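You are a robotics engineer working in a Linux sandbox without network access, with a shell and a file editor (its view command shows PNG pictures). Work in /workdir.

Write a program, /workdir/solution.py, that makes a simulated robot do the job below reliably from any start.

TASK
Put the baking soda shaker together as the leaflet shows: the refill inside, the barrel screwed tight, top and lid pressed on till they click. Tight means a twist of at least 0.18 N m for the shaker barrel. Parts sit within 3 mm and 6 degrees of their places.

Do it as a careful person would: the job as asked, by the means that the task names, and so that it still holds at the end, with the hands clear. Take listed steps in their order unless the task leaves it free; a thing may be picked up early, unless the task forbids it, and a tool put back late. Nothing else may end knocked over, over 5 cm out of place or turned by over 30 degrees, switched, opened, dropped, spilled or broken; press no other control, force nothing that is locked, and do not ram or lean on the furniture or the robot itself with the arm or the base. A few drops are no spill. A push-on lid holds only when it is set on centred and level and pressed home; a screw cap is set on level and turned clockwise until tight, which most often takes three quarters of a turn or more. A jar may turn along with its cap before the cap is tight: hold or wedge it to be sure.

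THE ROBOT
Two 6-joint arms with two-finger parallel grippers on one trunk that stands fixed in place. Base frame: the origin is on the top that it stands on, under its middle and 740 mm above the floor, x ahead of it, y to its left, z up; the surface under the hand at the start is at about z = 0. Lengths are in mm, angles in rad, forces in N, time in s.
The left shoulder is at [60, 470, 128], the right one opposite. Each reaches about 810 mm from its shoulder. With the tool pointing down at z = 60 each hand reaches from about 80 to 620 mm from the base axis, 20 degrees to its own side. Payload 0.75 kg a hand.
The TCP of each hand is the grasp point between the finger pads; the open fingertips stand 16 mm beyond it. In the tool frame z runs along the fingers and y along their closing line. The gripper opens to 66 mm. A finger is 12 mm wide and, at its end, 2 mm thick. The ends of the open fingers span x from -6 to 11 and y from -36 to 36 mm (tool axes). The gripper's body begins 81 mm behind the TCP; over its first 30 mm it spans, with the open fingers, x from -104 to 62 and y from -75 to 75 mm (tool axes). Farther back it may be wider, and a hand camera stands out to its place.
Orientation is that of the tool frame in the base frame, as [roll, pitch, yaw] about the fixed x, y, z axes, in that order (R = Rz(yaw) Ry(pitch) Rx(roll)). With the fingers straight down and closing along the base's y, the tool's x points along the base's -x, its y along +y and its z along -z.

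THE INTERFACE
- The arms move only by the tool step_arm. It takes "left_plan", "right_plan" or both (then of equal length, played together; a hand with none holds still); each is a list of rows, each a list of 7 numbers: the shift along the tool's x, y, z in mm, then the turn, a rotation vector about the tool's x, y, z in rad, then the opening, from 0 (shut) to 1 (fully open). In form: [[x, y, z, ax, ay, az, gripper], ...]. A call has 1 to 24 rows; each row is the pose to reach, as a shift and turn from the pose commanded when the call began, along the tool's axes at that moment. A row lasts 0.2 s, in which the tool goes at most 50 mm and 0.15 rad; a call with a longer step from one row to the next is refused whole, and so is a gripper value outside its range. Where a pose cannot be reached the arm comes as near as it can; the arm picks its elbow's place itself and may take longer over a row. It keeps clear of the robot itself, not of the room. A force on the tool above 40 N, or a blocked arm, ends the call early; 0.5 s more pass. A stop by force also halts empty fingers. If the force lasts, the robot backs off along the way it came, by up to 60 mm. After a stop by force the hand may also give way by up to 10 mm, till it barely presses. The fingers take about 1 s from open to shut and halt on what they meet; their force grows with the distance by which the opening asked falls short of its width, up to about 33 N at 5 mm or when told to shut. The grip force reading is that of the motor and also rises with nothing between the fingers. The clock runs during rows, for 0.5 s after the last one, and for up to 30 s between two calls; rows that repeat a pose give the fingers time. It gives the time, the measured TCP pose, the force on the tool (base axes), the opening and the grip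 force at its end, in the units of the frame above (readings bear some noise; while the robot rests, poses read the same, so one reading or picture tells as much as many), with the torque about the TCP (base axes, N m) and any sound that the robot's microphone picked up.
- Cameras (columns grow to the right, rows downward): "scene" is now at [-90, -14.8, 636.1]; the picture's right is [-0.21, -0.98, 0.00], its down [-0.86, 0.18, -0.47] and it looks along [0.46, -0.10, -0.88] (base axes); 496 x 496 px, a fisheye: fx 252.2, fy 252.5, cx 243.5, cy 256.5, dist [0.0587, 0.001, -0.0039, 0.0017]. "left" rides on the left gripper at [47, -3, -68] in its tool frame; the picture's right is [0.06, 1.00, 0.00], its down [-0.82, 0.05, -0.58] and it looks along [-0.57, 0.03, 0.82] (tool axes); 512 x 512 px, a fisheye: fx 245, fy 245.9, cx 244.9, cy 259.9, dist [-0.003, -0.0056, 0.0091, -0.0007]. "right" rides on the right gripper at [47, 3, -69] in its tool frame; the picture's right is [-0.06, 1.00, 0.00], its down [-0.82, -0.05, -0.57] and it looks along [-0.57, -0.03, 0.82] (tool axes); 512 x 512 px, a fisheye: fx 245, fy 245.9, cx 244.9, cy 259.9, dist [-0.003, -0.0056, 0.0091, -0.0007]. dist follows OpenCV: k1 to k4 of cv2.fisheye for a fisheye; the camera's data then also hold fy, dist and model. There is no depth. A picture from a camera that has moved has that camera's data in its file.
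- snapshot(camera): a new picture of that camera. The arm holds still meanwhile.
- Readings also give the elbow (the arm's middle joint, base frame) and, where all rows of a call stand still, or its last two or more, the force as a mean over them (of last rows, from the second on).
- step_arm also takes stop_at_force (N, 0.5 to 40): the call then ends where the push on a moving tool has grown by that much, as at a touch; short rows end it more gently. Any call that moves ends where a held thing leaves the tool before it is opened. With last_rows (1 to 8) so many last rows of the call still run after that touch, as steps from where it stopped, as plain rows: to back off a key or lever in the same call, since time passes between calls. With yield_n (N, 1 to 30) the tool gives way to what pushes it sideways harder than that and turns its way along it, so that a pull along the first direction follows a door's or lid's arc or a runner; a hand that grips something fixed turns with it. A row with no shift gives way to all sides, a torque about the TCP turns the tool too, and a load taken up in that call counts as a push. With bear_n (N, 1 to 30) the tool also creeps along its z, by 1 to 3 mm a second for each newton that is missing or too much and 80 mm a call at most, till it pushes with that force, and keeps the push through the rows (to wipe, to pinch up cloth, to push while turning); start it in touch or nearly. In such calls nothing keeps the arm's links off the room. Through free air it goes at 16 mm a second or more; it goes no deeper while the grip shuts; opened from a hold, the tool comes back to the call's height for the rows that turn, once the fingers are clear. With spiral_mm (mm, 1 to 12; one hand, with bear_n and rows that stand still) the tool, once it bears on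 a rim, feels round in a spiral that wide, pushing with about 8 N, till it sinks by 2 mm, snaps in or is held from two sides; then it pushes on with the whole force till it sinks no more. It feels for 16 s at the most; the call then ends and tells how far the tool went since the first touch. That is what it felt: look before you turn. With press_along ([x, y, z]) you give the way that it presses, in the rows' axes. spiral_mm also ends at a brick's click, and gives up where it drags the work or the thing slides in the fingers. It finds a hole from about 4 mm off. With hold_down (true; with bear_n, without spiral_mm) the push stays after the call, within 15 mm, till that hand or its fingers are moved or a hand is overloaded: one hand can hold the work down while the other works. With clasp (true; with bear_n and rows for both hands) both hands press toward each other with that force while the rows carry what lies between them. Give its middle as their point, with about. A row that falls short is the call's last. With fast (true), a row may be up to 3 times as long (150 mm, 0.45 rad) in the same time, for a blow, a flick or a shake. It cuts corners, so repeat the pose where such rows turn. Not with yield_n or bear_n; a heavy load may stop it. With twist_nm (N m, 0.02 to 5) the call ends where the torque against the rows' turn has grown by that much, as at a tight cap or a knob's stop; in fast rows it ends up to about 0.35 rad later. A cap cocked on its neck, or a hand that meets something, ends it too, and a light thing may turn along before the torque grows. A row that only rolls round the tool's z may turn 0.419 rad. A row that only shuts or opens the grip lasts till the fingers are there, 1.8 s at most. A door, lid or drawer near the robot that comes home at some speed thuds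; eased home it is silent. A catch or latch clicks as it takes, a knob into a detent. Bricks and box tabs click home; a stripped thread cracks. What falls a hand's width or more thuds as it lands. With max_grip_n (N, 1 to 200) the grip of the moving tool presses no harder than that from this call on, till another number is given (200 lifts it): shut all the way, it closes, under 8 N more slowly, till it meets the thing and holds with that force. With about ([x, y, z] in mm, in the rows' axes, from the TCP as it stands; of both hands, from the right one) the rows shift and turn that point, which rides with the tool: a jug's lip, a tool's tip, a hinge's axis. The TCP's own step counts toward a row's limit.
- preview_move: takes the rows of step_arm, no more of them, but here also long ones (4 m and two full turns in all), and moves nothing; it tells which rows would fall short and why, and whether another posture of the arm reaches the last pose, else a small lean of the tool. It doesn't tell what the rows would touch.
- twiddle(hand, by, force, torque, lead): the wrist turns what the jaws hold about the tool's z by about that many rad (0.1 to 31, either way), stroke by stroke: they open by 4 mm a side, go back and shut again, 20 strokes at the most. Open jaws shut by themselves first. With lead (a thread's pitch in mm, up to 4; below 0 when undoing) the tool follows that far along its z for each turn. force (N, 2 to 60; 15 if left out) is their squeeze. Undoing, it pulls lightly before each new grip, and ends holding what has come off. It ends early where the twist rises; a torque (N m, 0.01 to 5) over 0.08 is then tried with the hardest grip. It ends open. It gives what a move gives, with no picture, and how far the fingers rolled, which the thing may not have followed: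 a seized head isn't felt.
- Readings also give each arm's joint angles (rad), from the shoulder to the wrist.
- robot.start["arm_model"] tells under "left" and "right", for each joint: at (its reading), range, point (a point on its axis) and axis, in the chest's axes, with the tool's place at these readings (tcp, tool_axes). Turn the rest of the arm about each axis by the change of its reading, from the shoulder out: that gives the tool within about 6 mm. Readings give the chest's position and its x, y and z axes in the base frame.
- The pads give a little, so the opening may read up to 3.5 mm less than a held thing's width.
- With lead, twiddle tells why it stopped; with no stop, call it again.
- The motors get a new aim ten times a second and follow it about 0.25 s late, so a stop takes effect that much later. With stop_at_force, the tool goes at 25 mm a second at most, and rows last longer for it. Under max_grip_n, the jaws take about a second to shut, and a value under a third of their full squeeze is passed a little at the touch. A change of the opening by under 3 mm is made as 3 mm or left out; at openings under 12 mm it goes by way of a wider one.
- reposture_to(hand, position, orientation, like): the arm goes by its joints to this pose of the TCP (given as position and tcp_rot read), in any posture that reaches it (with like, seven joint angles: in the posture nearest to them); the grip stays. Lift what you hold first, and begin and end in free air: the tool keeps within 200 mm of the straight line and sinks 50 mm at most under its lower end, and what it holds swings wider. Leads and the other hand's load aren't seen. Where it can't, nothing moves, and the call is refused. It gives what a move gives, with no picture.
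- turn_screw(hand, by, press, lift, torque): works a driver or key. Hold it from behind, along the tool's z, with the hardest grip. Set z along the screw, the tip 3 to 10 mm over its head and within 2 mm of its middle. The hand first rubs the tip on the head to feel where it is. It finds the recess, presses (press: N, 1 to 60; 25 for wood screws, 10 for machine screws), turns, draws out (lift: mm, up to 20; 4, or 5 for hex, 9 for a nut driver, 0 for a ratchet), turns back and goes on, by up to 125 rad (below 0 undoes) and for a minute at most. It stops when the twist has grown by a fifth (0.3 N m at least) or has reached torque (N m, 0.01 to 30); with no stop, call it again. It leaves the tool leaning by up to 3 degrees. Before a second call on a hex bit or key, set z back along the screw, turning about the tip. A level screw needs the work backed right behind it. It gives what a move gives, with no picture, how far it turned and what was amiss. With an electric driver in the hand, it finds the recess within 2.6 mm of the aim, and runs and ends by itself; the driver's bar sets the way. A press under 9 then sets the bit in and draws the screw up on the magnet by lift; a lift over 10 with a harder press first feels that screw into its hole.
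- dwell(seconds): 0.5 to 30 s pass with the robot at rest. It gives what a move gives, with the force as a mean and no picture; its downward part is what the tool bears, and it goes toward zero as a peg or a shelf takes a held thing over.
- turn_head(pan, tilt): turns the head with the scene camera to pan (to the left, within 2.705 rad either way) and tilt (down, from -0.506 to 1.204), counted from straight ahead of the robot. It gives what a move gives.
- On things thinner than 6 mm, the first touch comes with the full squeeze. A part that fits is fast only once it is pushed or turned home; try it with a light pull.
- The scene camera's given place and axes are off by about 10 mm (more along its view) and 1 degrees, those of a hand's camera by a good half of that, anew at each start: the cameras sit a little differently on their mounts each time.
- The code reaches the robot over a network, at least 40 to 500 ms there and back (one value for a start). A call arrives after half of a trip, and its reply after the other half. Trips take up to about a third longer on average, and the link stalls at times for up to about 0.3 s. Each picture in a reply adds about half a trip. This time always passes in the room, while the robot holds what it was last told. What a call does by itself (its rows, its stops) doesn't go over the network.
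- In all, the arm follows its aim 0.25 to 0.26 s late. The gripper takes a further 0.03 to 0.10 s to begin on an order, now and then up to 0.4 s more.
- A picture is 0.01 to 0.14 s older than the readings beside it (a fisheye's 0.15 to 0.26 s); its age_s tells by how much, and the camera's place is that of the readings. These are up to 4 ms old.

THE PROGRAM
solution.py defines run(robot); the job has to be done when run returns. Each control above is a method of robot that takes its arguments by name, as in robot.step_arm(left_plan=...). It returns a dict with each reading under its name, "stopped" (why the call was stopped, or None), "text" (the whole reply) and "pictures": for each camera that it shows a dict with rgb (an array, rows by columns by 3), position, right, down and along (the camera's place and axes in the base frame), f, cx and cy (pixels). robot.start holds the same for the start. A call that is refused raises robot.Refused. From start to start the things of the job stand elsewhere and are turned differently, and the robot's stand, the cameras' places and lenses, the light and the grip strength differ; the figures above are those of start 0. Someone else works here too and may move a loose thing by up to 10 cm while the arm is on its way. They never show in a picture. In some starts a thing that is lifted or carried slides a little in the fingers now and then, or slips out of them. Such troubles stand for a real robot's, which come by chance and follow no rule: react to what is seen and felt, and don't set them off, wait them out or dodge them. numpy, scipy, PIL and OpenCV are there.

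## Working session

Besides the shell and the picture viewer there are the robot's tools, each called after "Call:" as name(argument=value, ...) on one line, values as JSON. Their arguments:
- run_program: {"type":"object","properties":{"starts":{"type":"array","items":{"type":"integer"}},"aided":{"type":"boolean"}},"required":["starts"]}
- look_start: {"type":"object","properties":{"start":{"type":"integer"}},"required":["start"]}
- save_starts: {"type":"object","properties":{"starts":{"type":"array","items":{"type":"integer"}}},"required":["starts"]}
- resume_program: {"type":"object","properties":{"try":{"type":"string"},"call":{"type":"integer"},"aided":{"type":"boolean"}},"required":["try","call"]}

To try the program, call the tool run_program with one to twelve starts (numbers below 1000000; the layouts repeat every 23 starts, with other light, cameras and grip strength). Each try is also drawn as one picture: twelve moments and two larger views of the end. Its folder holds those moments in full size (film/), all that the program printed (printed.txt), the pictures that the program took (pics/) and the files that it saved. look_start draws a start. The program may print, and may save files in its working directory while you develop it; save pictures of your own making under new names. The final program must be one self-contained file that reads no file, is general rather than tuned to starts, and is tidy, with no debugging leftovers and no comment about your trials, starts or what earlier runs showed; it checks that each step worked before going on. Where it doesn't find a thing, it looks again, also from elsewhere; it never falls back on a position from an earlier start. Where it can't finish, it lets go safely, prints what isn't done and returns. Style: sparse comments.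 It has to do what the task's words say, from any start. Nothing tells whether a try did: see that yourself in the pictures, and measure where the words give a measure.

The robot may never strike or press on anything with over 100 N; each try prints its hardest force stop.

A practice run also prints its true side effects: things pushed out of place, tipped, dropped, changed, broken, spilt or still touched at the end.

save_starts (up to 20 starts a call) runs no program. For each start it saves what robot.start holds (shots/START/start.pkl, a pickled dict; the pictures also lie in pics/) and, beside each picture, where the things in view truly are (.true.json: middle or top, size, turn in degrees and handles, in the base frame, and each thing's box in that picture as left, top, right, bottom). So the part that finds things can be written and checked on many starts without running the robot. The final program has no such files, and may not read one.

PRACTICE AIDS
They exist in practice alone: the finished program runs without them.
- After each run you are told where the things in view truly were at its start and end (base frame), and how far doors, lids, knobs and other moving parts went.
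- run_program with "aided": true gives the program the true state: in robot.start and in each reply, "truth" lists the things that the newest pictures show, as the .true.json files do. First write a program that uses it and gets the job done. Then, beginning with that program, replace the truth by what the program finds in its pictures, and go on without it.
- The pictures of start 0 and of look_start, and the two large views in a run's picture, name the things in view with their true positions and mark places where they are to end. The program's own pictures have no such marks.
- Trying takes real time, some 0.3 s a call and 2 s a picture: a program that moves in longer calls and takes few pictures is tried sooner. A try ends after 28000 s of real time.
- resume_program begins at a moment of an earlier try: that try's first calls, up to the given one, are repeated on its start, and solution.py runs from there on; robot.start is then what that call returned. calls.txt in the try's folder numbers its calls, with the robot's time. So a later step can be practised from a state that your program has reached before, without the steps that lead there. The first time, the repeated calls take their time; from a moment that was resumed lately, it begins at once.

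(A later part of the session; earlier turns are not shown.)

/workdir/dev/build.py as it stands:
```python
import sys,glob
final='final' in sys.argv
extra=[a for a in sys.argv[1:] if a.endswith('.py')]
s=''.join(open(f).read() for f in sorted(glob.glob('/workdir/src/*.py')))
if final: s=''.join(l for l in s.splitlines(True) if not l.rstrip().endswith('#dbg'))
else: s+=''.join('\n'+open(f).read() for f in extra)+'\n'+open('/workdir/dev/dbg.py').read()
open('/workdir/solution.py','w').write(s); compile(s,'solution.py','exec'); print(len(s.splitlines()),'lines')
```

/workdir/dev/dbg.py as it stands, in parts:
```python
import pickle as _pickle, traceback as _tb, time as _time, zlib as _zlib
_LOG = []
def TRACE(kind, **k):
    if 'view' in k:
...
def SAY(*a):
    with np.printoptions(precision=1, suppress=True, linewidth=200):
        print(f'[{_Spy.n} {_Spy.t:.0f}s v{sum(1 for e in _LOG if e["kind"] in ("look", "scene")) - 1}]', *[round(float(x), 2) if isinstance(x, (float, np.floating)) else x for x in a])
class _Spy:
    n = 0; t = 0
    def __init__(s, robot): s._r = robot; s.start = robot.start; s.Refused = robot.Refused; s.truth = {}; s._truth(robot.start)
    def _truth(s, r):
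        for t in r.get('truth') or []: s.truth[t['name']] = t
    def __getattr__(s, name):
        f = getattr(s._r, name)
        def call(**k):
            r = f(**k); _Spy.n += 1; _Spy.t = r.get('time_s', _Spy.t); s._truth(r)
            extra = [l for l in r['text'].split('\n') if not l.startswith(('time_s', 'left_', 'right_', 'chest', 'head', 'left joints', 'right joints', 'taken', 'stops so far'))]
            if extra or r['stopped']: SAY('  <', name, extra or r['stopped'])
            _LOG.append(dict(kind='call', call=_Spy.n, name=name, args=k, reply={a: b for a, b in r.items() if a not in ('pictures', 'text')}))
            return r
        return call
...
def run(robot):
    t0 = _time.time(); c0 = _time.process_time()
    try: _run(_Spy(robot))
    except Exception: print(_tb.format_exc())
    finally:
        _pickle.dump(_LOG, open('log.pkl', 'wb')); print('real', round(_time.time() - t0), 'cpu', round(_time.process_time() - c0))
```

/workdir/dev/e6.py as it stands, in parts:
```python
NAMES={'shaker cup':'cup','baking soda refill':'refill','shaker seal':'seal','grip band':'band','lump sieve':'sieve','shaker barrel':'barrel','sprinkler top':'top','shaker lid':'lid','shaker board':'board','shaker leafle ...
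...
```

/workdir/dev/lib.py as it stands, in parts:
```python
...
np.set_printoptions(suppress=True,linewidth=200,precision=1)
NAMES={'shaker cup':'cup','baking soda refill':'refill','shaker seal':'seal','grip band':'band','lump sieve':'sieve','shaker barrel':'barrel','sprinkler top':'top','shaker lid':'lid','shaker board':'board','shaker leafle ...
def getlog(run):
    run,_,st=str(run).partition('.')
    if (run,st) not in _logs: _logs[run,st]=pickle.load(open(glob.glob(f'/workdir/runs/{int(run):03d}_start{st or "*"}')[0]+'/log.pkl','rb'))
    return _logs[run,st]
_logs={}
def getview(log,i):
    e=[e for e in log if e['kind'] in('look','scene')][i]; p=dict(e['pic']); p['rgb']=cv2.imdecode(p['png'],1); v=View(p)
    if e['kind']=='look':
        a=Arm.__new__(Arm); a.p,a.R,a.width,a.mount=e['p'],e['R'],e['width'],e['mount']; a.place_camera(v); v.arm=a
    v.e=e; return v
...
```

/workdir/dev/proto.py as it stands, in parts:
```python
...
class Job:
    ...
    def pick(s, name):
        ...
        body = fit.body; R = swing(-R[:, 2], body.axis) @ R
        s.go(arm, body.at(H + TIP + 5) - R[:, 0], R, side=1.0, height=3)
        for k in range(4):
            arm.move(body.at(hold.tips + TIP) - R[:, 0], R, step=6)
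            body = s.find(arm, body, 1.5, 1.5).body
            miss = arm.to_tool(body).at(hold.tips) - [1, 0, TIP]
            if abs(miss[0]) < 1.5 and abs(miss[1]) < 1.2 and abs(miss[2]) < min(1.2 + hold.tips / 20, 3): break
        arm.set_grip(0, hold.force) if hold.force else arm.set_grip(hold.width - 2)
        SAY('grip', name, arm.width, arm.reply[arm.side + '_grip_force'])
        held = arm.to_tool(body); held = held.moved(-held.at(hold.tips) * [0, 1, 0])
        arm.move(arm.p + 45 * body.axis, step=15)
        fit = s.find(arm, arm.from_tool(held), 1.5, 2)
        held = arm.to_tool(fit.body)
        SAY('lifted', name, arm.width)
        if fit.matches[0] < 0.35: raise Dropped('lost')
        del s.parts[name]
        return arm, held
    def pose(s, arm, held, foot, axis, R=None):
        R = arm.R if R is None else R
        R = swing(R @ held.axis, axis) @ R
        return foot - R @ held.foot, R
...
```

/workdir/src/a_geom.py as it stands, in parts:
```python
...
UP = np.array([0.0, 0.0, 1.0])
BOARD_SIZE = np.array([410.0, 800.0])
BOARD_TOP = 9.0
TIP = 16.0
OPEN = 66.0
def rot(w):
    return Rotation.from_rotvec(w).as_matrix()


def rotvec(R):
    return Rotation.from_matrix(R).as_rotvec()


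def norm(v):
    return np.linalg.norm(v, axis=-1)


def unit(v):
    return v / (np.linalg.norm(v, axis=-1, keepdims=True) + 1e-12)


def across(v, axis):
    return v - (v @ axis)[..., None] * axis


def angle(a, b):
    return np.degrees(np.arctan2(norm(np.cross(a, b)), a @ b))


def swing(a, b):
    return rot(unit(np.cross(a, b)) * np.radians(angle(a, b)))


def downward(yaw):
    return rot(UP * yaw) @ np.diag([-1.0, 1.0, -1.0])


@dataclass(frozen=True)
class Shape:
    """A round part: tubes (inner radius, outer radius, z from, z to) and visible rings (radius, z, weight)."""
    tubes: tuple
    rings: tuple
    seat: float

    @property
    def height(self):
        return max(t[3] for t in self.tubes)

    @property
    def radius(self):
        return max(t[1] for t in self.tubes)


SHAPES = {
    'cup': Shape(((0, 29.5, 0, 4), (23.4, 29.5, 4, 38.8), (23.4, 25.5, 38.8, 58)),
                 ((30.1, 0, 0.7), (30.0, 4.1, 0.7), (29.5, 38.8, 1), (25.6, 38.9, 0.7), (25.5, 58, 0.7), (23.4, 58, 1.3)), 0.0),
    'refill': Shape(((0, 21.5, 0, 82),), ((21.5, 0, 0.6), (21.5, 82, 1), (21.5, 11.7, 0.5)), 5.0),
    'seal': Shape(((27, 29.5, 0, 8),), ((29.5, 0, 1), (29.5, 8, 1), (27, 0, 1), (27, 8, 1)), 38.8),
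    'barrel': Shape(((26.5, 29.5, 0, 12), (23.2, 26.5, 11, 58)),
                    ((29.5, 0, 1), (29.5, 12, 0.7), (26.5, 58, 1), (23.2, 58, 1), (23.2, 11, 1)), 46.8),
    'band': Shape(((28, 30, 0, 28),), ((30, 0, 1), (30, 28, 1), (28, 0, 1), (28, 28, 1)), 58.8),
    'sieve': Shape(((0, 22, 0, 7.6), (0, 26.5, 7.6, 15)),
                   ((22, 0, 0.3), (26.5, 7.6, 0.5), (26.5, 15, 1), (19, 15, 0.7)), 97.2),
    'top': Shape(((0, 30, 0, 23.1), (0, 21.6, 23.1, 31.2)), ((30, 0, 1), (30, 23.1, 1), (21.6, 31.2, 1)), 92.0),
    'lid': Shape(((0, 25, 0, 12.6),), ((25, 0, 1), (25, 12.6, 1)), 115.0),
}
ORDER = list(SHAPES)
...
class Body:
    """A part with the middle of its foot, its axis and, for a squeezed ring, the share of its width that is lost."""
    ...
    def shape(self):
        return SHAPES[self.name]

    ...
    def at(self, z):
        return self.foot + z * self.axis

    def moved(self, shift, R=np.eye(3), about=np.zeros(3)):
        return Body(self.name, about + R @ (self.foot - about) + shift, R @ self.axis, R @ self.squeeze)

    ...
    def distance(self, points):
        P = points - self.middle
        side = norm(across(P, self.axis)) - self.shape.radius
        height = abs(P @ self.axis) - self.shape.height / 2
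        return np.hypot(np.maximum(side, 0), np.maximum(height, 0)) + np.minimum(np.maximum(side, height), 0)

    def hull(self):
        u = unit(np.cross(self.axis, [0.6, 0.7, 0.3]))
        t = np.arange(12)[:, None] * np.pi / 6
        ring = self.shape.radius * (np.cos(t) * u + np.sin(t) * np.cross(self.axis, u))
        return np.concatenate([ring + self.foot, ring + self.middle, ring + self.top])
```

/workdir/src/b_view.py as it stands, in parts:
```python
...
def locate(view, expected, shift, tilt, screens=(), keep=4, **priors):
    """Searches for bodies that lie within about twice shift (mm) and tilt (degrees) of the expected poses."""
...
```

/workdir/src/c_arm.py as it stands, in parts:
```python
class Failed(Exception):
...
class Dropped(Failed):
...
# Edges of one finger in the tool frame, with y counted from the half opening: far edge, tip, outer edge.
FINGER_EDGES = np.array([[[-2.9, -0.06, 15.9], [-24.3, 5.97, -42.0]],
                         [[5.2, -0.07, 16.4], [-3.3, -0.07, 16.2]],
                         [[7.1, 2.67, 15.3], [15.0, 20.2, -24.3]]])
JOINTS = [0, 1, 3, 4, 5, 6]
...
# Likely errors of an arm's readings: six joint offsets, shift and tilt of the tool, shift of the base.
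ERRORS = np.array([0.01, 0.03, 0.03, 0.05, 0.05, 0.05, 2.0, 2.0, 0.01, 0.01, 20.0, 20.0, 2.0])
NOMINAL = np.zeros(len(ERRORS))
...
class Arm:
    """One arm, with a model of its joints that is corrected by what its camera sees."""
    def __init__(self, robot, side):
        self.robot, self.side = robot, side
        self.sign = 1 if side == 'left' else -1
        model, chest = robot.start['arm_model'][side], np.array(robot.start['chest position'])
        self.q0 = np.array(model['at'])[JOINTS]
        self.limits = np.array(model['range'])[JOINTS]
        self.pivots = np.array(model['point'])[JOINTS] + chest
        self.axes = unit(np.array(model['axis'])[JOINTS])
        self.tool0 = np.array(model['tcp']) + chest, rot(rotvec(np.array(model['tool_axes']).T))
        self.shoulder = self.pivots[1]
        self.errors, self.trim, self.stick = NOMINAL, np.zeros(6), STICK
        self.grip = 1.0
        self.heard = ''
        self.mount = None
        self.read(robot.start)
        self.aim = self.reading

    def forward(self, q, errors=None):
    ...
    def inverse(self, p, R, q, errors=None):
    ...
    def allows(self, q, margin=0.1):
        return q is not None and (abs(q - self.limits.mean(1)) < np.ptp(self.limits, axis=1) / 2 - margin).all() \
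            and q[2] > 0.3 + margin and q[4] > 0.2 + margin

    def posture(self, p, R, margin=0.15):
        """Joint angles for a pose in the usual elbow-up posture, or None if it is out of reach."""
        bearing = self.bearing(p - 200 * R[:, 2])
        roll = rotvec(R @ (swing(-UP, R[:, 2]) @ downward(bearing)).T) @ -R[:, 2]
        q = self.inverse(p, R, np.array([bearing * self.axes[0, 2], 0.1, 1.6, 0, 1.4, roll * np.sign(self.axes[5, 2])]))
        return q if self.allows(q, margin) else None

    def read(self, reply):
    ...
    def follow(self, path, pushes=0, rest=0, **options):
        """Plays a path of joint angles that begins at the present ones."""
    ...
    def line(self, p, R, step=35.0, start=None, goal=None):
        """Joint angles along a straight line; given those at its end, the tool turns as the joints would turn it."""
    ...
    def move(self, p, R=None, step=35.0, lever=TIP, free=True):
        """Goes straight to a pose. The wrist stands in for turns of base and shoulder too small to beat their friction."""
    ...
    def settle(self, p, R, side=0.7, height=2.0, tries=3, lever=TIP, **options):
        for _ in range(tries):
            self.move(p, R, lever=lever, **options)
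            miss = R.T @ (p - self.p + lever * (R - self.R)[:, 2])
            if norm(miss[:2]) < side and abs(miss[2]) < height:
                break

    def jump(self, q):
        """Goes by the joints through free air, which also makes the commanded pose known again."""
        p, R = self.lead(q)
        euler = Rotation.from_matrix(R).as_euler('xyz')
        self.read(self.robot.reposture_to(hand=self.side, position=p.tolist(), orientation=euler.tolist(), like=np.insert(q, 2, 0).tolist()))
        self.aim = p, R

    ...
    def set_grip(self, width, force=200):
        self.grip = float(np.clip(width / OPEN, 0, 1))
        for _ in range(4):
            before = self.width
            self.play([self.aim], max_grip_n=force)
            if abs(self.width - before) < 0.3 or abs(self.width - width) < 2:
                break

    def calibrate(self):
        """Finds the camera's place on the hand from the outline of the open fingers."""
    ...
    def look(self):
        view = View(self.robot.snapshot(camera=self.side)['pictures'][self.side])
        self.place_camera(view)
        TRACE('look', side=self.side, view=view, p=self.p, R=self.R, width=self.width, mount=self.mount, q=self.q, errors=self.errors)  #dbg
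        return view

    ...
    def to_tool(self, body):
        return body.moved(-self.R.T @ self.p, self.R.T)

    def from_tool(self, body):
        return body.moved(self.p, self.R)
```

View /tmp/a.png

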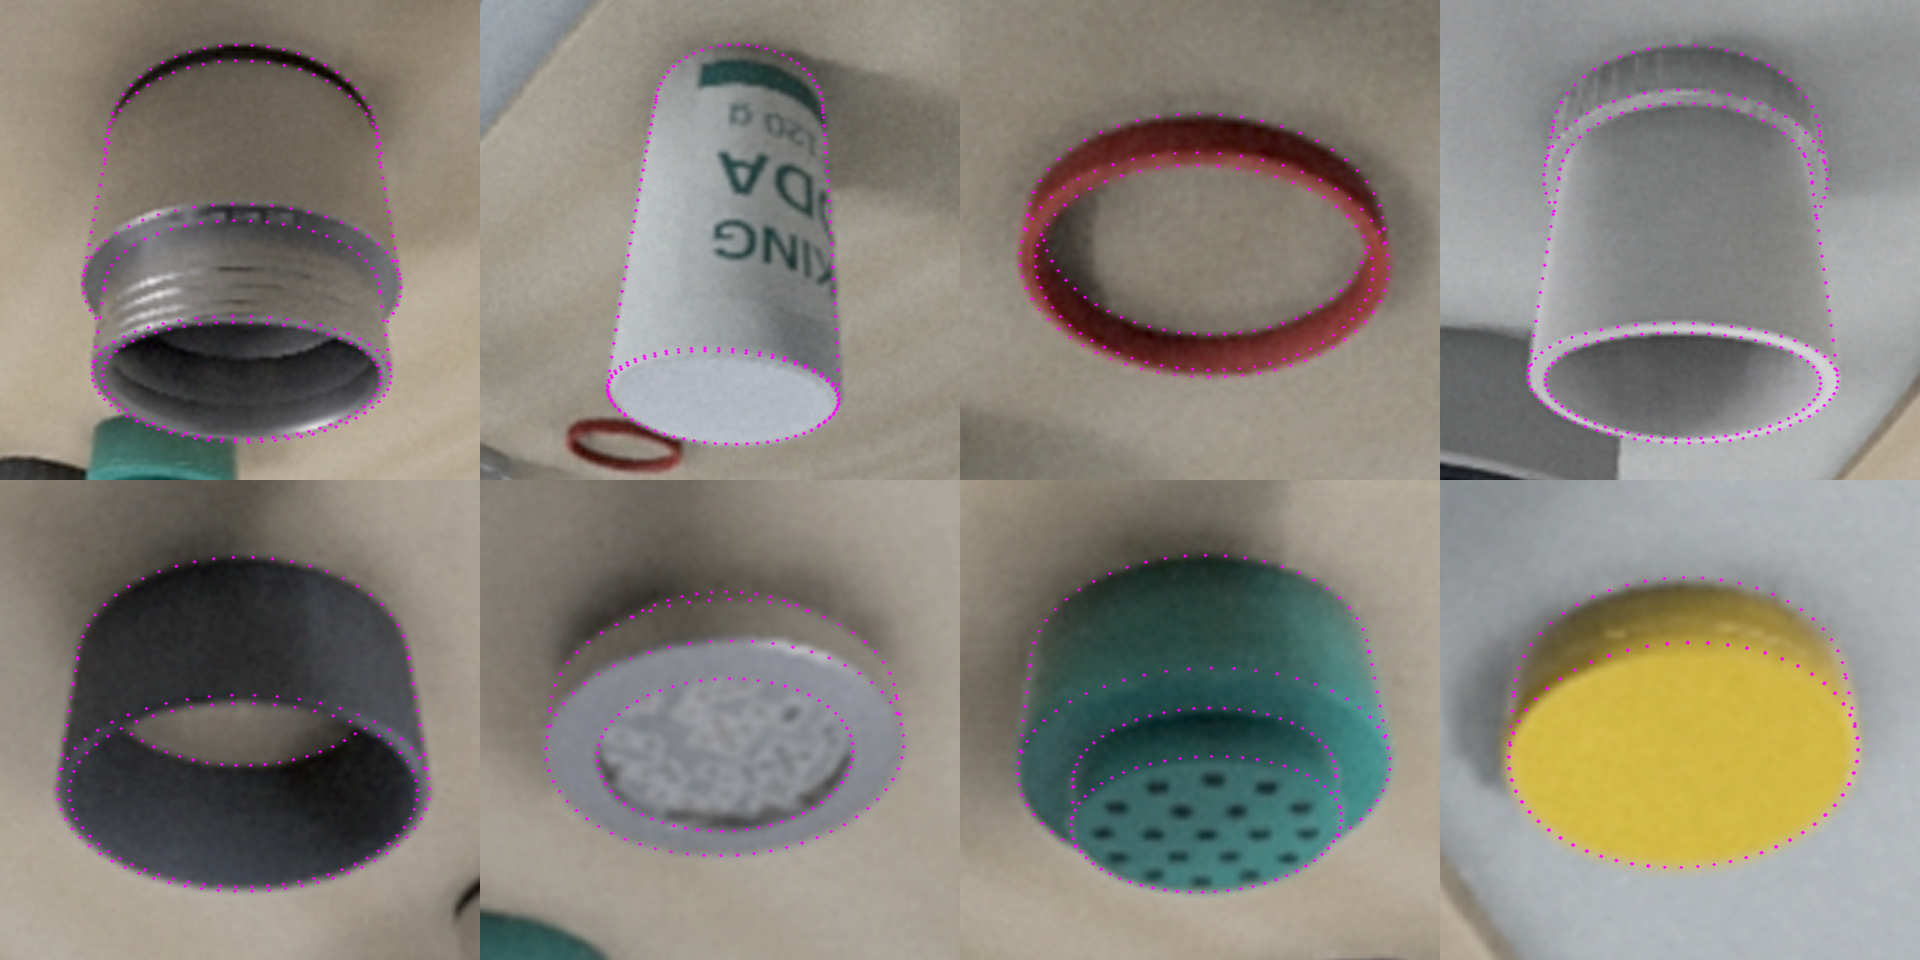

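```bash
cd /workdir && python3 - <<'E'
s=open('src/a_geom.py').read()
a=s.index('SHAPES = {'); b=s.index('ORDER = ')
s=s[:a]+'''SHAPES = {
    'cup': Shape(((0, 29.4, 0, 4), (23.5, 29.4, 4, 39.7), (23.5, 25.3, 39.7, 57.8)),
                 ((29.9, 0, 0.7), (29.9, 4.6, 0.5), (29.3, 39.7, 1), (25.4, 39.9, 0.6), (25.3, 57.8, 0.6), (23.5, 57.8, 1.3)), 0.0),
    'refill': Shape(((0, 21.3, 0, 81.4),), ((21.3, 1.5, 0.6), (21.3, 81.4, 1)), 5.0),
    'seal': Shape(((26.9, 29.4, 0, 8),), ((29.4, 0, 1), (29.4, 8, 1), (26.9, 0, 0.8), (26.9, 8, 0.8)), 40.0),
    'barrel': Shape(((26.4, 29.6, 0, 12.7), (23.3, 26.3, 12.7, 58)),
                    ((29.6, 0, 0.8), (29.6, 12.7, 0.6), (26.5, 12.9, 0.7), (26.3, 58, 1), (23.3, 58, 1), (23.3, 12.7, 0.6), (26.4, 0, 0.8)), 48.0),
    'band': Shape(((28, 29.9, 0, 28),), ((29.9, 0, 1), (29.9, 28, 1), (28, 0, 1), (28, 28, 0.6)), 60.7),
    'sieve': Shape(((0, 20.7, 0, 7.4), (0, 26.5, 7.4, 15)), ((20.7, 0, 0.4), (26.5, 7.4, 0.5), (26.5, 15, 1), (18.9, 15, 0.7)), 98.6),
    'top': Shape(((0, 29.7, 0, 22.3), (0, 20.8, 22.3, 31)), ((29.7, 0, 0.8), (29.7, 22.3, 1), (20.8, 31, 0.6), (21, 22.5, 0.4)), 93.0),
    'lid': Shape(((0, 24.7, 0, 11.8),), ((24.7, 0, 0.7), (24.7, 11.8, 1)), 116.0),
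}
'''+s[b:]
s+='''

@dataclass(frozen=True)
class Board:
    middle: np.ndarray
    yaw: float

    def margins(self, point):
        local = (point[..., :2] - self.middle) @ rot(UP * self.yaw)[:2, :2]
        return BOARD_SIZE / 2 - abs(local), np.sign(local)

    def inside(self, point):
        return self.margins(point)[0].min(-1)

    def outward(self, point):
        margins, signs = self.margins(point)
        return rot(UP * self.yaw)[:, margins.argmin()] * signs[margins.argmin()]
'''
open('src/a_geom.py','w').write(s)
s=open('src/c_arm.py').read()
s=s.replace('''[[[-2.9, -0.06, 15.9], [-24.3, 5.97, -42.0]],
                         [[5.2, -0.07, 16.4], [-3.3, -0.07, 16.2]],
                         [[7.1, 2.67, 15.3], [15.0, 20.2, -24.3]]]''','''[[[-1.1, -0.06, 15.9], [-22.5, 5.97, -42.0]],
                         [[7.0, -0.07, 16.4], [-1.5, -0.07, 16.2]],
                         [[8.9, 2.67, 15.3], [16.8, 20.2, -24.3]]]''')
s=s.replace("[0.01, 0.03, 0.03, 0.05, 0.05, 0.05, 2.0, 2.0, 0.01, 0.01, 20.0, 20.0, 2.0]","[0.01, 0.012, 0.012, 0.045, 0.035, 0.06, 0.4, 0.4, 0.004, 0.004, 15.0, 15.0, 2.0]")
s=s.replace('''                self.aim = self.reading
                if 'left''','''                nearest = min(part, key=lambda pose: norm(rotvec(pose[1].T @ self.reading[1])))
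                self.aim = nearest if 'twist_nm' in options and 'measured one' not in reply['text'] else self.reading
                if 'left''')
open('src/c_arm.py','w').write(s)
E
cat > src/e_job.py <<'E'


@dataclass(frozen=True)
class Hold:
    """Height of the gripped point on a part's axis, how far the fingertips reach beyond it, and the width there."""
    height: float
    depth: float
    width: float
    force: float = 200
    squeeze: float = 0


HOLDS = {'cup': Hold(52, 6, 50.6, 20), 'refill': Hold(72, 9, 42.7, 9), 'seal': Hold(5.5, 2, 58.7, squeeze=8),
         'barrel': Hold(48, 10, 52.5), 'band': Hold(20, 7, 59.8, squeeze=8), 'sieve': Hold(11.5, 2.7, 53, 12),
         'top': Hold(15, 6, 59.6, 25), 'lid': Hold(7.5, 4, 49.6, 25)}
# Side play of the parts in the shaker, and for each the parts that it has to pass, with the height of its foot there.
PLAY = {'refill': 1.0, 'seal': 0.8, 'barrel': 0.2, 'band': 0.8, 'sieve': 0.8, 'top': 0.2, 'lid': 0.2}
GATES = {'refill': [('cup', 58)], 'seal': [('refill', 87), ('cup', 58)], 'barrel': [('refill', 87), ('refill', 74), ('cup', 58)],
         'band': [('barrel', 106)], 'sieve': [('barrel', 106)], 'top': [('sieve', 113.6)], 'lid': [('top', 124)]}
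POSTS = np.array([[0.0, 0.0], [60.0, 470.0], [60.0, -470.0]])
PAD = 2.0


def hand_points():
    fingers = [[x, side * y, TIP - t] for t in np.linspace(0, 97, 12) for x in (-6 - 0.32 * t, 2, 11 + 0.15 * t)
               for y in (OPEN / 2 + 1, min(OPEN / 2 + 3 + 0.45 * t, 75)) for side in (1, -1)]
    body = [[x, y, z] for x in np.linspace(-104, 62, 12) for y in np.linspace(-75, 75, 11) for z in (-81, -115)]
    camera = [[x, y, -52] for x in np.linspace(28, 76, 5) for y in np.linspace(-25, 25, 5)]
    return np.array(fingers + body + camera)


HAND = hand_points()


def grip_point(body, R):
    hold = HOLDS[body.name]
    return body.at(hold.height) - R @ [0 if body.name == 'barrel' else PAD, 0, TIP - hold.depth]


def hover_point(body, R, gap):
    p = grip_point(body, R)
    return p - R[:, 2] * (TIP - ((body.hull() - p) @ R[:, 2]).min() + gap)


class Job:
    def __init__(self, robot):
        self.robot = robot
        self.arms = [Arm(robot, side) for side in ('left', 'right')]
        self.arm = self.arms[0]
        self.parts, self.board = {}, None
        self.held = None
        self.site, self.cup, self.count = None, None, 0

    @property
    def stack(self):
        return [Body(name, self.cup.at(SHAPES[name].seat), self.cup.axis) for name in ORDER[:self.count]]

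    @property
    def carried(self):
        return self.arm.from_tool(self.held)

    # Getting about

    def room(self, p, R, without=None):
        """Distance of the hand, and of what it holds, from everything but the top that the parts stand on."""
        points = HAND if self.held is None else np.vstack([HAND, self.held.hull()])
        points = points @ R.T + p
        bodies = [body for body in [*self.parts.values(), *self.stack] if body.name != without]
        gaps = [body.distance(points).min() for body in bodies if norm((body.middle - p)[:2]) < 260]
        floor = points[:len(HAND)][HAND[:, 2] < -40, 2].min() - BOARD_TOP
        return min(floor, norm(points[:, None, :2] - POSTS).min() - 45, *gaps)

    def travel(self, p, R):
        """Rises as far as needed, crosses over and comes down to the pose."""
        arm = self.arm
        goal = arm.posture(p, R, 0.05)
        if goal is None:
            raise Failed(f'the {arm.side} hand cannot reach {np.round(p)}')
        lowest = HAND if self.held is None else np.vstack([HAND, self.held.hull()])
        best = None
        for height in range(50, 260, 20):
            first, last = np.r_[arm.p[:2], max(arm.p[2], height)], np.r_[p[:2], max(p[2], height)]
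            for bow in (0, 90):
                start = arm.inverse(first, arm.R, arm.q)
                if not arm.allows(start, 0.0):
                    continue
                middle = (first + last) / 2 + [bow, 0, 0]
                path = arm.line(middle, R, 45, start, (start + goal) / 2)
                rest = None if path is None else arm.line(last, R, 45, path[-1], goal)
                if rest is not None:
                    path = np.vstack([path, rest[1:]])
                    poses = [arm.forward(q)[:2] for q in path]
                    room = min(min(self.room(*pose), (lowest @ pose[1][2]).min() + pose[0][2] - BOARD_TOP) for pose in poses)
                    if best is None or room > best[0] + 2:
                        best = room, first, path
            if best and best[0] > 20:
                break
        if best is None or best[0] < 0:
            raise Failed(f'no free way to {np.round(p)}')
        _, first, path = best
        SAY('travel', arm.side, p, 'room', best[0], 'z', first[2], len(path))  #dbg
        if first[2] > arm.p[2] + 3:
            arm.move(first, step=25)
        if not arm.follow(np.vstack([arm.q, path[1:]]), rest=1):
            raise Failed(f'the {arm.side} hand was stopped on its way')
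        arm.move(p, R)

    def park(self):
        arm = self.arm
        p, R = np.array([300.0, 470.0 * arm.sign, 230.0]), downward(0.0)
        if norm(arm.p - p) > 30:
            self.travel(p, R)
        arm.jump(arm.posture(p, R))

    def use(self, arm):
        if arm is not self.arm:
            self.park()
            self.arm = arm

    def survey(self):
        self.park()
        self.board, self.parts = find_parts(self.robot, ORDER[self.count:], self.stack)

    # Picking up and putting down

    def best_grip(self, body, arms):
        edge = self.board.outward(body.middle) * (-48 < self.board.inside(body.middle) < 8)
        options = []
        for arm in arms:
            if abs(body.axis[2]) < 0.5:
                level = unit(np.cross(UP, body.axis))
                ways = [(-rot(-level * lean) @ body.axis, sign * level, abs(lean - 0.95)) for lean in (0.8, 0.95, 1.1) for sign in (1, -1)]
                turns = [(np.column_stack([np.cross(y, z), y, z]), 10 * cost) for z, y, cost in ways]
            else:
                turns = [(swing(UP, body.axis) @ downward(arm.bearing(body.foot) + roll) @ rot([0, lean, 0]), 2 * abs(roll) + 50 * abs(lean))
                         for roll in np.arange(-2.6, 2.61, 0.2) for lean in (0, -0.3, 0.3, -0.5, 0.5)]
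            for R, cost in turns:
                p = grip_point(body, R)
                room = self.room(p, R, body.name)
                cost += 25 * abs(R[:, 1] @ edge) + 40 * abs(R[2, 1]) + 0.03 * norm(p - arm.shoulder)
                options.append((min(room, 22) + 2 * min(room, 8) - cost, room, arm, R))
        for _, room, arm, R in sorted(options, key=lambda option: -option[0]):
            if room > -3 and all(arm.posture(p, R) is not None for p in (grip_point(body, R), hover_point(body, R, 45))):
                SAY('grip plan', body.name, arm.side, 'room', room, 'lean', angle(-R[:, 2], body.axis), 'q', arm.posture(grip_point(body, R), R))  #dbg
                return arm, R
        raise Failed(f'no way to grip the {body.name}')

    def find(self, guesses, shift, tilt):
        view = self.arm.look()
        fit = max((locate(view, [guess], shift, tilt) for guess in guesses), key=lambda fit: fit.merit)
        SAY('  find', fit.body.name, fit.matches[0], 'moved', fit.body.top - guesses[0].top, 'ang', angle(fit.body.axis, guesses[0].axis), 'tool', self.arm.to_tool(fit.body).foot, TRUE(fit.body.name))  #dbg
        if fit.matches[0] < 0.4:
            raise Failed(f'the {fit.body.name} is not where it was')
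        return fit.body

    def pick(self, name):
        surveyed, hold = self.parts[name], HOLDS[name]
        arm, R = self.best_grip(surveyed, self.arms)
        self.use(arm)
        self.travel(hover_point(surveyed, R, 35), R)
        guesses = [surveyed]
        if -36 < self.board.inside(surveyed.middle) < 10 and surveyed.axis[2] > 0.5:
            edge = np.cross(UP, self.board.outward(surveyed.middle))
            guesses = [surveyed.moved(0, rot(edge * lean) @ swing(surveyed.axis, UP), surveyed.top) for lean in (0, 0.2, 0.35)]
        body = self.find(guesses, 10, 4)
        if angle(body.axis, surveyed.axis) > 8:
            surveyed = self.parts[name] = body.moved(surveyed.top - body.top)
            _, R = self.best_grip(surveyed, [arm])
            self.travel(hover_point(body, R, 35), R)
        axis = surveyed.axis
        for gap in (10, 6):
            R, axis = swing(axis, body.axis) @ R, body.axis
            arm.settle(hover_point(body, R, gap), R, side=1.0 if gap < 10 else 9, height=4)
            body = self.find([body], 2, 2)
        for _ in range(4):
            arm.move(grip_point(body, R), R, step=6, free=False)
            body = self.find([body], 1.2, 1)
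            miss = (grip_point(body, arm.R) - arm.p) @ arm.R
            if abs(miss[0]) < 1.5 and abs(miss[1]) < 1.2 and abs(miss[2]) < min(1.0 + hold.depth / 5, 2.5):
                break
        SAY('  miss', miss)  #dbg
        arm.set_grip(hold.width - hold.squeeze if hold.squeeze else 0, hold.force)
        SAY('gripped', name, arm.width, arm.reply[arm.side + '_grip_force'])  #dbg
        held = arm.to_tool(body)
        held = held.moved(-held.at(hold.height) * [0, 1, 0], swing(held.axis, unit(held.axis * [1, 0, 1])), held.at(hold.height))
        self.held = replace(held, squeeze=np.array([0, max(1 - arm.width / hold.width, 0) * bool(hold.squeeze), 0]))
        del self.parts[name]
        arm.move(arm.p + 32 * UP, step=10)
        self.see_held(arm.look(), 1.5)

    def see_held(self, view, size, screens=()):
        arm, hold = self.arm, HOLDS[self.held.name]
        fit = locate(view, [self.carried], size * np.array([1, 0.2, 1.4]), size * np.array([0.3, 1.4, 0.1]), screens,
                     R=arm.R, pivot=self.carried.at(hold.height))
        self.held = arm.to_tool(fit.body)
        SAY('  held', self.held.name, fit.matches[0], 'foot', self.held.foot, 'axis', np.degrees(self.held.axis[:2]), 'w', arm.width)  #dbg
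        if arm.width < hold.width - hold.squeeze - 5 or fit.matches[0] < 0.3 and not screens:
            raise Dropped(f'the {self.held.name} is no longer in the fingers')

    def carry_pose(self, foot, axis, R):
        R = swing(R @ self.held.axis, axis) @ R
        return foot - R @ self.held.foot, R

    def free_spot(self, body):
        """A place on the board, clear of the other parts and of where the shaker is built."""
        spots = np.stack(np.meshgrid(np.arange(200, 460, 15), np.arange(-440, 441, 15), [BOARD_TOP]), -1).reshape(-1, 3)
        gaps = [norm((spots - other.middle)[:, :2]) for other in self.parts.values()] + [norm(spots - self.site) - 40]
        reach = norm((spots - self.arm.shoulder)[:, :2])
        score = np.minimum(np.min(gaps, 0), 115) - 0.08 * norm(spots - body.middle) - np.maximum(abs(reach - 360) - 110, 0)
        return spots[np.argmax(score - 1000 * (self.board.inside(spots) < 50))]

    def put_down(self, spot):
        arm, name = self.arm, self.held.name
        level = self.carry_pose(spot, UP, arm.R)[1]
        options = []
        for yaw in np.arange(-np.pi, np.pi, 0.2):
            p, R = self.carry_pose(spot, UP, rot(UP * yaw) @ level)
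            q = arm.posture(p, R)
            if q is not None and arm.posture(p + 60 * UP, R) is not None:
                options.append((min(self.room(p, R), 25) - 2 * abs(q[5]) - 4 * abs(q[3]), p, R))
        if not options:
            raise Failed(f'no way to put the {name} down')
        _, p, R = max(options, key=lambda option: option[0])
        self.travel(p + 25 * UP, R)
        self.see_held(arm.look(), 1.5)
        p, R = self.carry_pose(spot, UP, R)
        arm.move(p + 8 * UP, R, step=8)
        for _ in range(8):
            height = arm.p[2]
            arm.move(np.r_[p[:2], height - 6], R, step=3, free=False)
            SAY('  down', self.carried.foot, arm.force)  #dbg
            if arm.p[2] > height - 1.5 and self.carried.foot[2] < BOARD_TOP + 8:
                break
        body = self.carried
        self.release(body, 20)
        self.parts[name] = Body(name, np.r_[body.foot[:2], BOARD_TOP], UP)

    def release(self, body, gap):
        """Opens the fingers and draws them back till they are clear of the body."""
        arm = self.arm
        arm.set_grip(OPEN)
        self.held = None
        back = TIP - ((body.hull() - arm.p) @ arm.R[:, 2]).min() + gap
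        arm.move(arm.p - max(back, 0) * arm.R[:, 2], step=10, free=False)

    # The place for the shaker

    def choose_site(self):
        """A place that both hands reach, and the parts that have to be cleared from it."""
        best = None
        for x in range(200, 301, 10):
            for y in range(-60, 61, 10):
                site = np.array([x, y, BOARD_TOP])
                reach = max(norm((site - arm.shoulder)[:2]) for arm in self.arms)
                gaps = {name: norm((body.middle - site)[:2]) - (90 if name in ORDER[1:4] else 122)
                        for name, body in self.parts.items() if name != 'cup'}
                blocking = [name for name, gap in gaps.items() if gap < 0]
                cost = 40 * len(blocking) + 0.2 * reach - 0.3 * min(15, *(gap for gap in gaps.values() if gap >= 0))
                if reach < 525 and self.board.inside(site) > 42 and (best is None or cost < best[0]):
                    best = cost, site, blocking
        SAY('site', best)  #dbg
        return best[1:]

    def tune(self, arm):
        """Looks at the standing cup from all round, to learn the errors of this arm's readings."""
        self.use(arm)
        sightings, cup, bearing = [], self.cup, arm.bearing(self.cup.foot)
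        for roll, back, side, gap in ((0, 15, 0, 40), (0, 0, 0, 8), (0, 75, 0, 5), (0, 45, 40, 25), (0, 45, -40, 25), (0, 40, 0, 70),
                                      (-1.6, 0, 0, 15), (-1.6, 50, 0, 15), (1.6, 0, 0, 15), (1.6, 50, 0, 15)):
            R = downward(bearing + roll * arm.sign)
            p = cup.top + R @ [back, side, -TIP - gap]
            if arm.posture(p, R) is not None and self.room(p, R, 'cup') > 12:
                self.travel(p, R) if not sightings else arm.move(p, R)
                cup = self.find([cup], *((3, 1.5) if sightings else (10, 4)))
                sightings.append((arm.q, arm.to_tool(cup)))
        if len(sightings) < 4 or not arm.tune(sightings, self.cup):
            raise Failed(f'the {arm.side} camera does not make out the cup')

    def set_cup(self):
        self.site, blocking = self.choose_site()
        for name in blocking:
            self.pick(name)
            self.put_down(self.free_spot(self.carried))
        self.pick('cup')
        self.put_down(self.site)
        self.survey()
        self.cup = self.parts.pop('cup')
        self.count = 1
        for arm in self.arms[::-1]:
            self.tune(arm)

    # Building it

    def see_stack(self, view, shift, tilt):
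        stack = self.stack
        own = [(PLAY.get(body.name, 0.01), 0.4, 0.2) for body in stack]
        fit = locate(view, stack, shift, tilt, [] if self.held is None else [self.carried], own=own)
        SAY('  stack', np.round(fit.matches, 2).tolist(), 'moved', (fit.bodies[0].top - self.cup.top) @ self.arm.R, 'cup', fit.bodies[0].foot, np.degrees(fit.bodies[0].axis[:2]), 'side', np.array([norm(across(b.foot - fit.bodies[0].foot, self.cup.axis)) for b in fit.bodies]))  #dbg
        self.cup = fit.bodies[0]
        return fit

    def level(self, body):
        return (body.foot - self.cup.foot) @ self.cup.axis

    def lower(self, centre, level, **options):
        """Brings the held part's foot to a level over the cup's foot, on the upright line through centre."""
        foot = centre + self.cup.axis * (level - (centre - self.cup.foot) @ self.cup.axis)
        self.arm.move(*self.carry_pose(foot, unit(self.cup.axis + UP), self.arm.R), lever=self.held.foot[2], **options)

    def thread(self, target, level, enter):
        """Centres the held part just over the target and, if it is to enter, lowers it till it has."""
        arm, goal = self.arm, level + 4
        for _ in range(14):
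            self.lower(self.centres[target], goal, step=12 if goal > level else 3, free=goal > level + 3.5)
            view = arm.look()
            self.see_held(view, 0.6, self.stack)
            self.centres = {body.name: body.top for body in self.see_stack(view, 0.6, 0.3).bodies}
            gap, off = self.level(self.carried) - level, across(self.carried.foot - self.centres[target], self.cup.axis)
            SAY('  gate', target, 'goal', goal - level, 'gap', gap, 'off', off @ arm.R, 'F', arm.force, REL(self.held.name))  #dbg
            centred = norm(off) < (0.7 if gap > 0.5 else 1.1) and gap < 6
            if gap < -2.5 and enter or centred and gap < 2 and not enter:
                return
            goal = level + (min(gap, 1) - 5 if enter else -0.5) if centred else level + 3
        raise Failed(f'the {self.held.name} does not go over the {target}')

    def sink(self):
        """Lowers the held part till it rests on something."""
        seat, centre = self.held.shape.seat, self.carried.foot
        for _ in range(6):
            level = self.level(self.carried)
            self.lower(centre, max(level - 25, min(seat, level - 5)), step=4, free=False)
            SAY('  sink', self.level(self.carried), 'F', self.arm.force, REL(self.held.name))  #dbg
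            if self.level(self.carried) > level - 1.5 or self.level(self.carried) < seat + 0.5:
                break

    def upright_posture(self):
        """Joint angles that keep the held part at its level, upright and over the middle of the cup."""
        return self.arm.inverse(*self.carry_pose(self.cup.at(self.level(self.carried)), UP, self.arm.R), self.arm.q)

    def screw(self):
        arm = self.arm
        for stroke in range(5):
            q = self.upright_posture()
            arm.follow([arm.q, q, q, q], [0, 8, 16])
            rolls = np.arange(q[5], arm.limits[5, 0] + 0.2, -0.14)
            for first in range(0, len(rolls) - 1, 7):
                path = [np.r_[q[:5], roll] for roll in rolls[first:first + 8]]
                tight = not arm.follow(path, 16, twist_nm=0.3)
                self.robot.snapshot(camera='scene')  #dbg
                SAY('  screw', arm.q[5], 'level', self.level(self.carried), 'tilt', np.degrees(arm.R[:2, 2]), 'F', arm.force, 'T', arm.torque.tolist(), REL('barrel'), TRUE('barrel'), TRUE('cup'))  #dbg
                if tight:
                    break
            arm.follow([arm.q] * 4, [10, 5, 0])
            if tight:
                return
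            barrel = self.carried
            arm.set_grip(OPEN)
            held, self.held = self.held, None
            arm.follow([arm.q, np.r_[arm.q[:5], arm.q[5] + 2.7], np.r_[arm.q[:5], arm.limits[5, 1] - 0.25]], rest=1)
            for _ in range(2):
                barrel = self.find([barrel], 1.5, 1)
                R = swing(arm.R[:, 2], -UP) @ arm.R
                arm.settle(grip_point(barrel, R), R)
            arm.set_grip(0)
            self.see_stack(arm.look(), 1.5, 0.5)
            self.held = arm.to_tool(barrel)
            self.see_held(arm.look(), 1, self.stack)
        raise Failed('the barrel does not get tight')

    def press(self):
        arm, push = self.arm, 0
        q = self.upright_posture()
        arm.heard = ''
        for force in (10, 16, 22, 28, 33):
            arm.follow([q] * 5, np.linspace(push, force, 4), rest=1)
            push = force
            self.robot.snapshot(camera='scene')  #dbg
            SAY('  press', force, 'level', self.level(self.carried), 'tilt', np.degrees(arm.R[:2, 2]), 'F', arm.force, arm.heard, REL(self.held.name), TRUE('cup'))  #dbg
            if 'click' in arm.heard:
                break
        arm.follow([arm.q] * 4, np.linspace(push, 0, 4)[1:])

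    def inspect(self):
        """Looks at the shaker from the side."""
        arm, top = self.arm, max((body.top for body in self.stack), key=lambda p: p[2])
        R = downward(arm.bearing(top))
        self.travel(top + R @ [75, 0, -TIP - 5], R)
        view = arm.look()
        fit = self.see_stack(view, 2.5, 0.7)
        *below, part = fit.bodies
        fit = locate(view, [part], 3, 3, below)
        SAY('INSPECT', part.name, fit.matches[0], 'level', self.level(fit.body), 'ang', angle(fit.body.axis, self.cup.axis), 'off', norm(across(fit.body.foot - self.cup.foot, self.cup.axis)), REL(part.name), TRUE('cup'))  #dbg
        if fit.matches[0] < 0.3 or abs(self.level(fit.body) - part.shape.seat) > 4:
            raise Failed(f'the {part.name} is not seated')

    def add(self, name):
        self.pick(name)
        arm = self.arm
        if angle(self.held.axis, -UP) > 12:
            self.put_down(self.free_spot(self.carried))
            self.pick(name)
            arm = self.arm
        height = max(self.level(body) + body.shape.height for body in self.stack)
        p, R = self.carry_pose(self.cup.at(height + 14), UP, downward(arm.bearing(self.cup.foot) + 1.8 * arm.sign))
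        self.travel(p - 50 * R[:, 0], R)
        view = arm.look()
        self.see_held(view, 1.5)
        self.centres = {body.name: body.top for body in self.see_stack(view, 2.5, 0.7).bodies}
        self.lower(self.centres[GATES[name][0][0]], height + 10)
        for target, level in GATES[name]:
            self.thread(target, level, not HOLDS[name].squeeze or target == 'refill')
        if not HOLDS[name].squeeze:
            self.sink()
        if name == 'barrel':
            self.screw()
        if name in ('top', 'lid'):
            self.press()
        self.release(max([self.carried, *self.stack], key=lambda body: body.top[2]), 12)
        self.count += 1
        self.inspect()


def run(robot):
    job = Job(robot)
    for arm in job.arms:
        arm.calibrate()
        arm.jump(arm.posture(np.array([300.0, 470.0 * arm.sign, 230.0]), downward(0.0)))
    robot.turn_head(pan=0, tilt=1.2)
    job.survey()
    for name in ORDER:
        for attempt in range(3):
            try:
                job.set_cup() if name == 'cup' else job.add(name)
                break
            except Failed as error:
                SAY('FAILED', name, error)  #dbg
                if not (isinstance(error, Dropped) or 'not where' in str(error)) or attempt == 2:
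                    raise
                job.arm.set_grip(OPEN)
                job.held = None
                job.arm.move(job.arm.p + 30 * UP)
                job.survey()
    job.park()
E
cat > dev/truth.py <<'E'
def find_parts(robot, names, stack):
    robot.snapshot(camera='scene')
    b = robot.truth.get('shaker board') or dict(centre=[370, 30], yaw=-90)
    board = Board(np.array(b['centre'][:2], float), np.radians(b['yaw'] + 90))
    parts = {}
    for n in names:
        t = robot.truth[LONG[n]]; c = np.array(t['centre'], float)
        axis = UP if t['tilt'] < 3 else rot(np.cross(UP, board.outward(c)) * np.radians(t['tilt'])) @ UP
        parts[n] = Body(n, c - axis * SHAPES[n].height / 2, axis)
    return board, parts
E
python3 - <<'E'
s=open('/workdir/dev/dbg.py').read()
s=s.replace("class _Spy:",'''NAMES={'shaker cup':'cup','baking soda refill':'refill','shaker seal':'seal','grip band':'band','lump sieve':'sieve','shaker barrel':'barrel','sprinkler top':'top','shaker lid':'lid','shaker board':'board','shaker leaflet':'leaflet'}
LONG={b:a for a,b in NAMES.items()}
def TRUE(n):
    t = _Spy.truth.get(LONG[n])
    return f"T({t['centre'][0]:.0f},{t['centre'][1]:.0f},{t['centre'][2]:.0f} t{t['tilt']} y{t['yaw']:.0f})" if t else ''
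def REL(n):
    a, b = _Spy.truth.get(LONG[n]), _Spy.truth.get(LONG['cup'])
    return f"R({a['centre'][0]-b['centre'][0]:.0f},{a['centre'][1]-b['centre'][1]:.0f},{a['centre'][2]-b['centre'][2]+29-SHAPES[n].height/2:.1f} t{a['tilt']})" if a and b else ''
class _Spy:
    truth = {}''').replace("s.truth = {}; ","")
s=s.replace("'stops so far'))]","'stops so far', 'hardest press'))]")
s=s.replace("    t0 = _time.time();","    _Spy.truth.clear(); _LOG.clear(); _Spy.n = 0\n    t0 = _time.time();")
s=s.replace("""        print(f'[{_Spy.n}""","""        print(file=_OUT, end=''); (lambda *x: print(*x, file=_OUT, flush=True))(f'[{_Spy.n}""")
s=s.replace("_LOG = []","_LOG = []\n_OUT = open('say.txt', 'w')")
s=s.replace("except Exception: print(_tb.format_exc())","except Exception: SAY(_tb.format_exc()); print(_tb.format_exc()[-300:])")
s=s.replace("print(file=_OUT, end=''); ","")
open('/workdir/dev/dbg.py','w').write(s)
E
python3 dev/build.py dev/truth.py
```

```text
1144 lines
```

Call:
run_program(starts=[19], aided=true)

```text
start 19: the program ran to its end; ended at 90 s after 72 calls; force stops 0; side effects: none; picture: runs/016_start19/film.png
truly, at the start (base frame, mm): shaker cup middle [254.0, 125.0, 38.0], turned 15.0 degrees; baking soda refill middle [256.0, 251.0, 50.0], turned 135.0 degrees; shaker seal middle [306.0, 396.0, 13.0], turned -92.0 degrees; grip band middle [280.0, 0.0, 23.0], turned -22.0 degrees; lump sieve middle [197.0, -228.0, 17.0], turned 31.0 degrees; shaker barrel middle [218.0, 374.0, 38.0], turned -32.0 degrees; sprinkler top middle [298.0, -173.0, 25.0], turned 11.0 degrees; shaker lid middle [109.0, 76.0, 6.0], turned -167.0 degrees; shaker board middle [357.0, 84.0, 5.0], turned -92.0 degrees; shaker leaflet middle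 [677.0, 80.0, 133.0], turned -90.0 degrees
truly, at the end (base frame, mm): shaker cup middle [254.0, 125.0, 38.0], turned 15.0 degrees; baking soda refill middle [256.0, 251.0, 50.0], turned 135.0 degrees; shaker seal middle [306.0, 396.0, 13.0], turned -92.0 degrees; grip band middle [277.0, 1.0, 23.0], turned -23.0 degrees; lump sieve middle [197.0, -228.0, 17.0], turned 31.0 degrees; shaker barrel middle [218.0, 374.0, 38.0], turned -32.0 degrees; sprinkler top middle [298.0, -173.0, 25.0], turned 11.0 degrees; shaker lid middle [109.0, 76.0, 6.0], turned -167.0 degrees; shaker board middle [357.0, 84.0, 5.0], turned -92.0 degrees; shaker leaflet middle [677.0, 80.0, 133.0], turned -90.0 degrees
^^^^^^^^^^^^^
  File "solution.py", line 867, in put_down
    self.see_held(arm.look(), 1.5)
    ~~~~~~~~~~~~~^^^^^^^^^^^^^^^^^
  File "solution.py", line 840, in see_held
    raise Dropped(f'the {self.held.name} is no longer in the fingers')
<run_path>.Dropped: the band is no longer in the fingers

real 91 cpu 7
```

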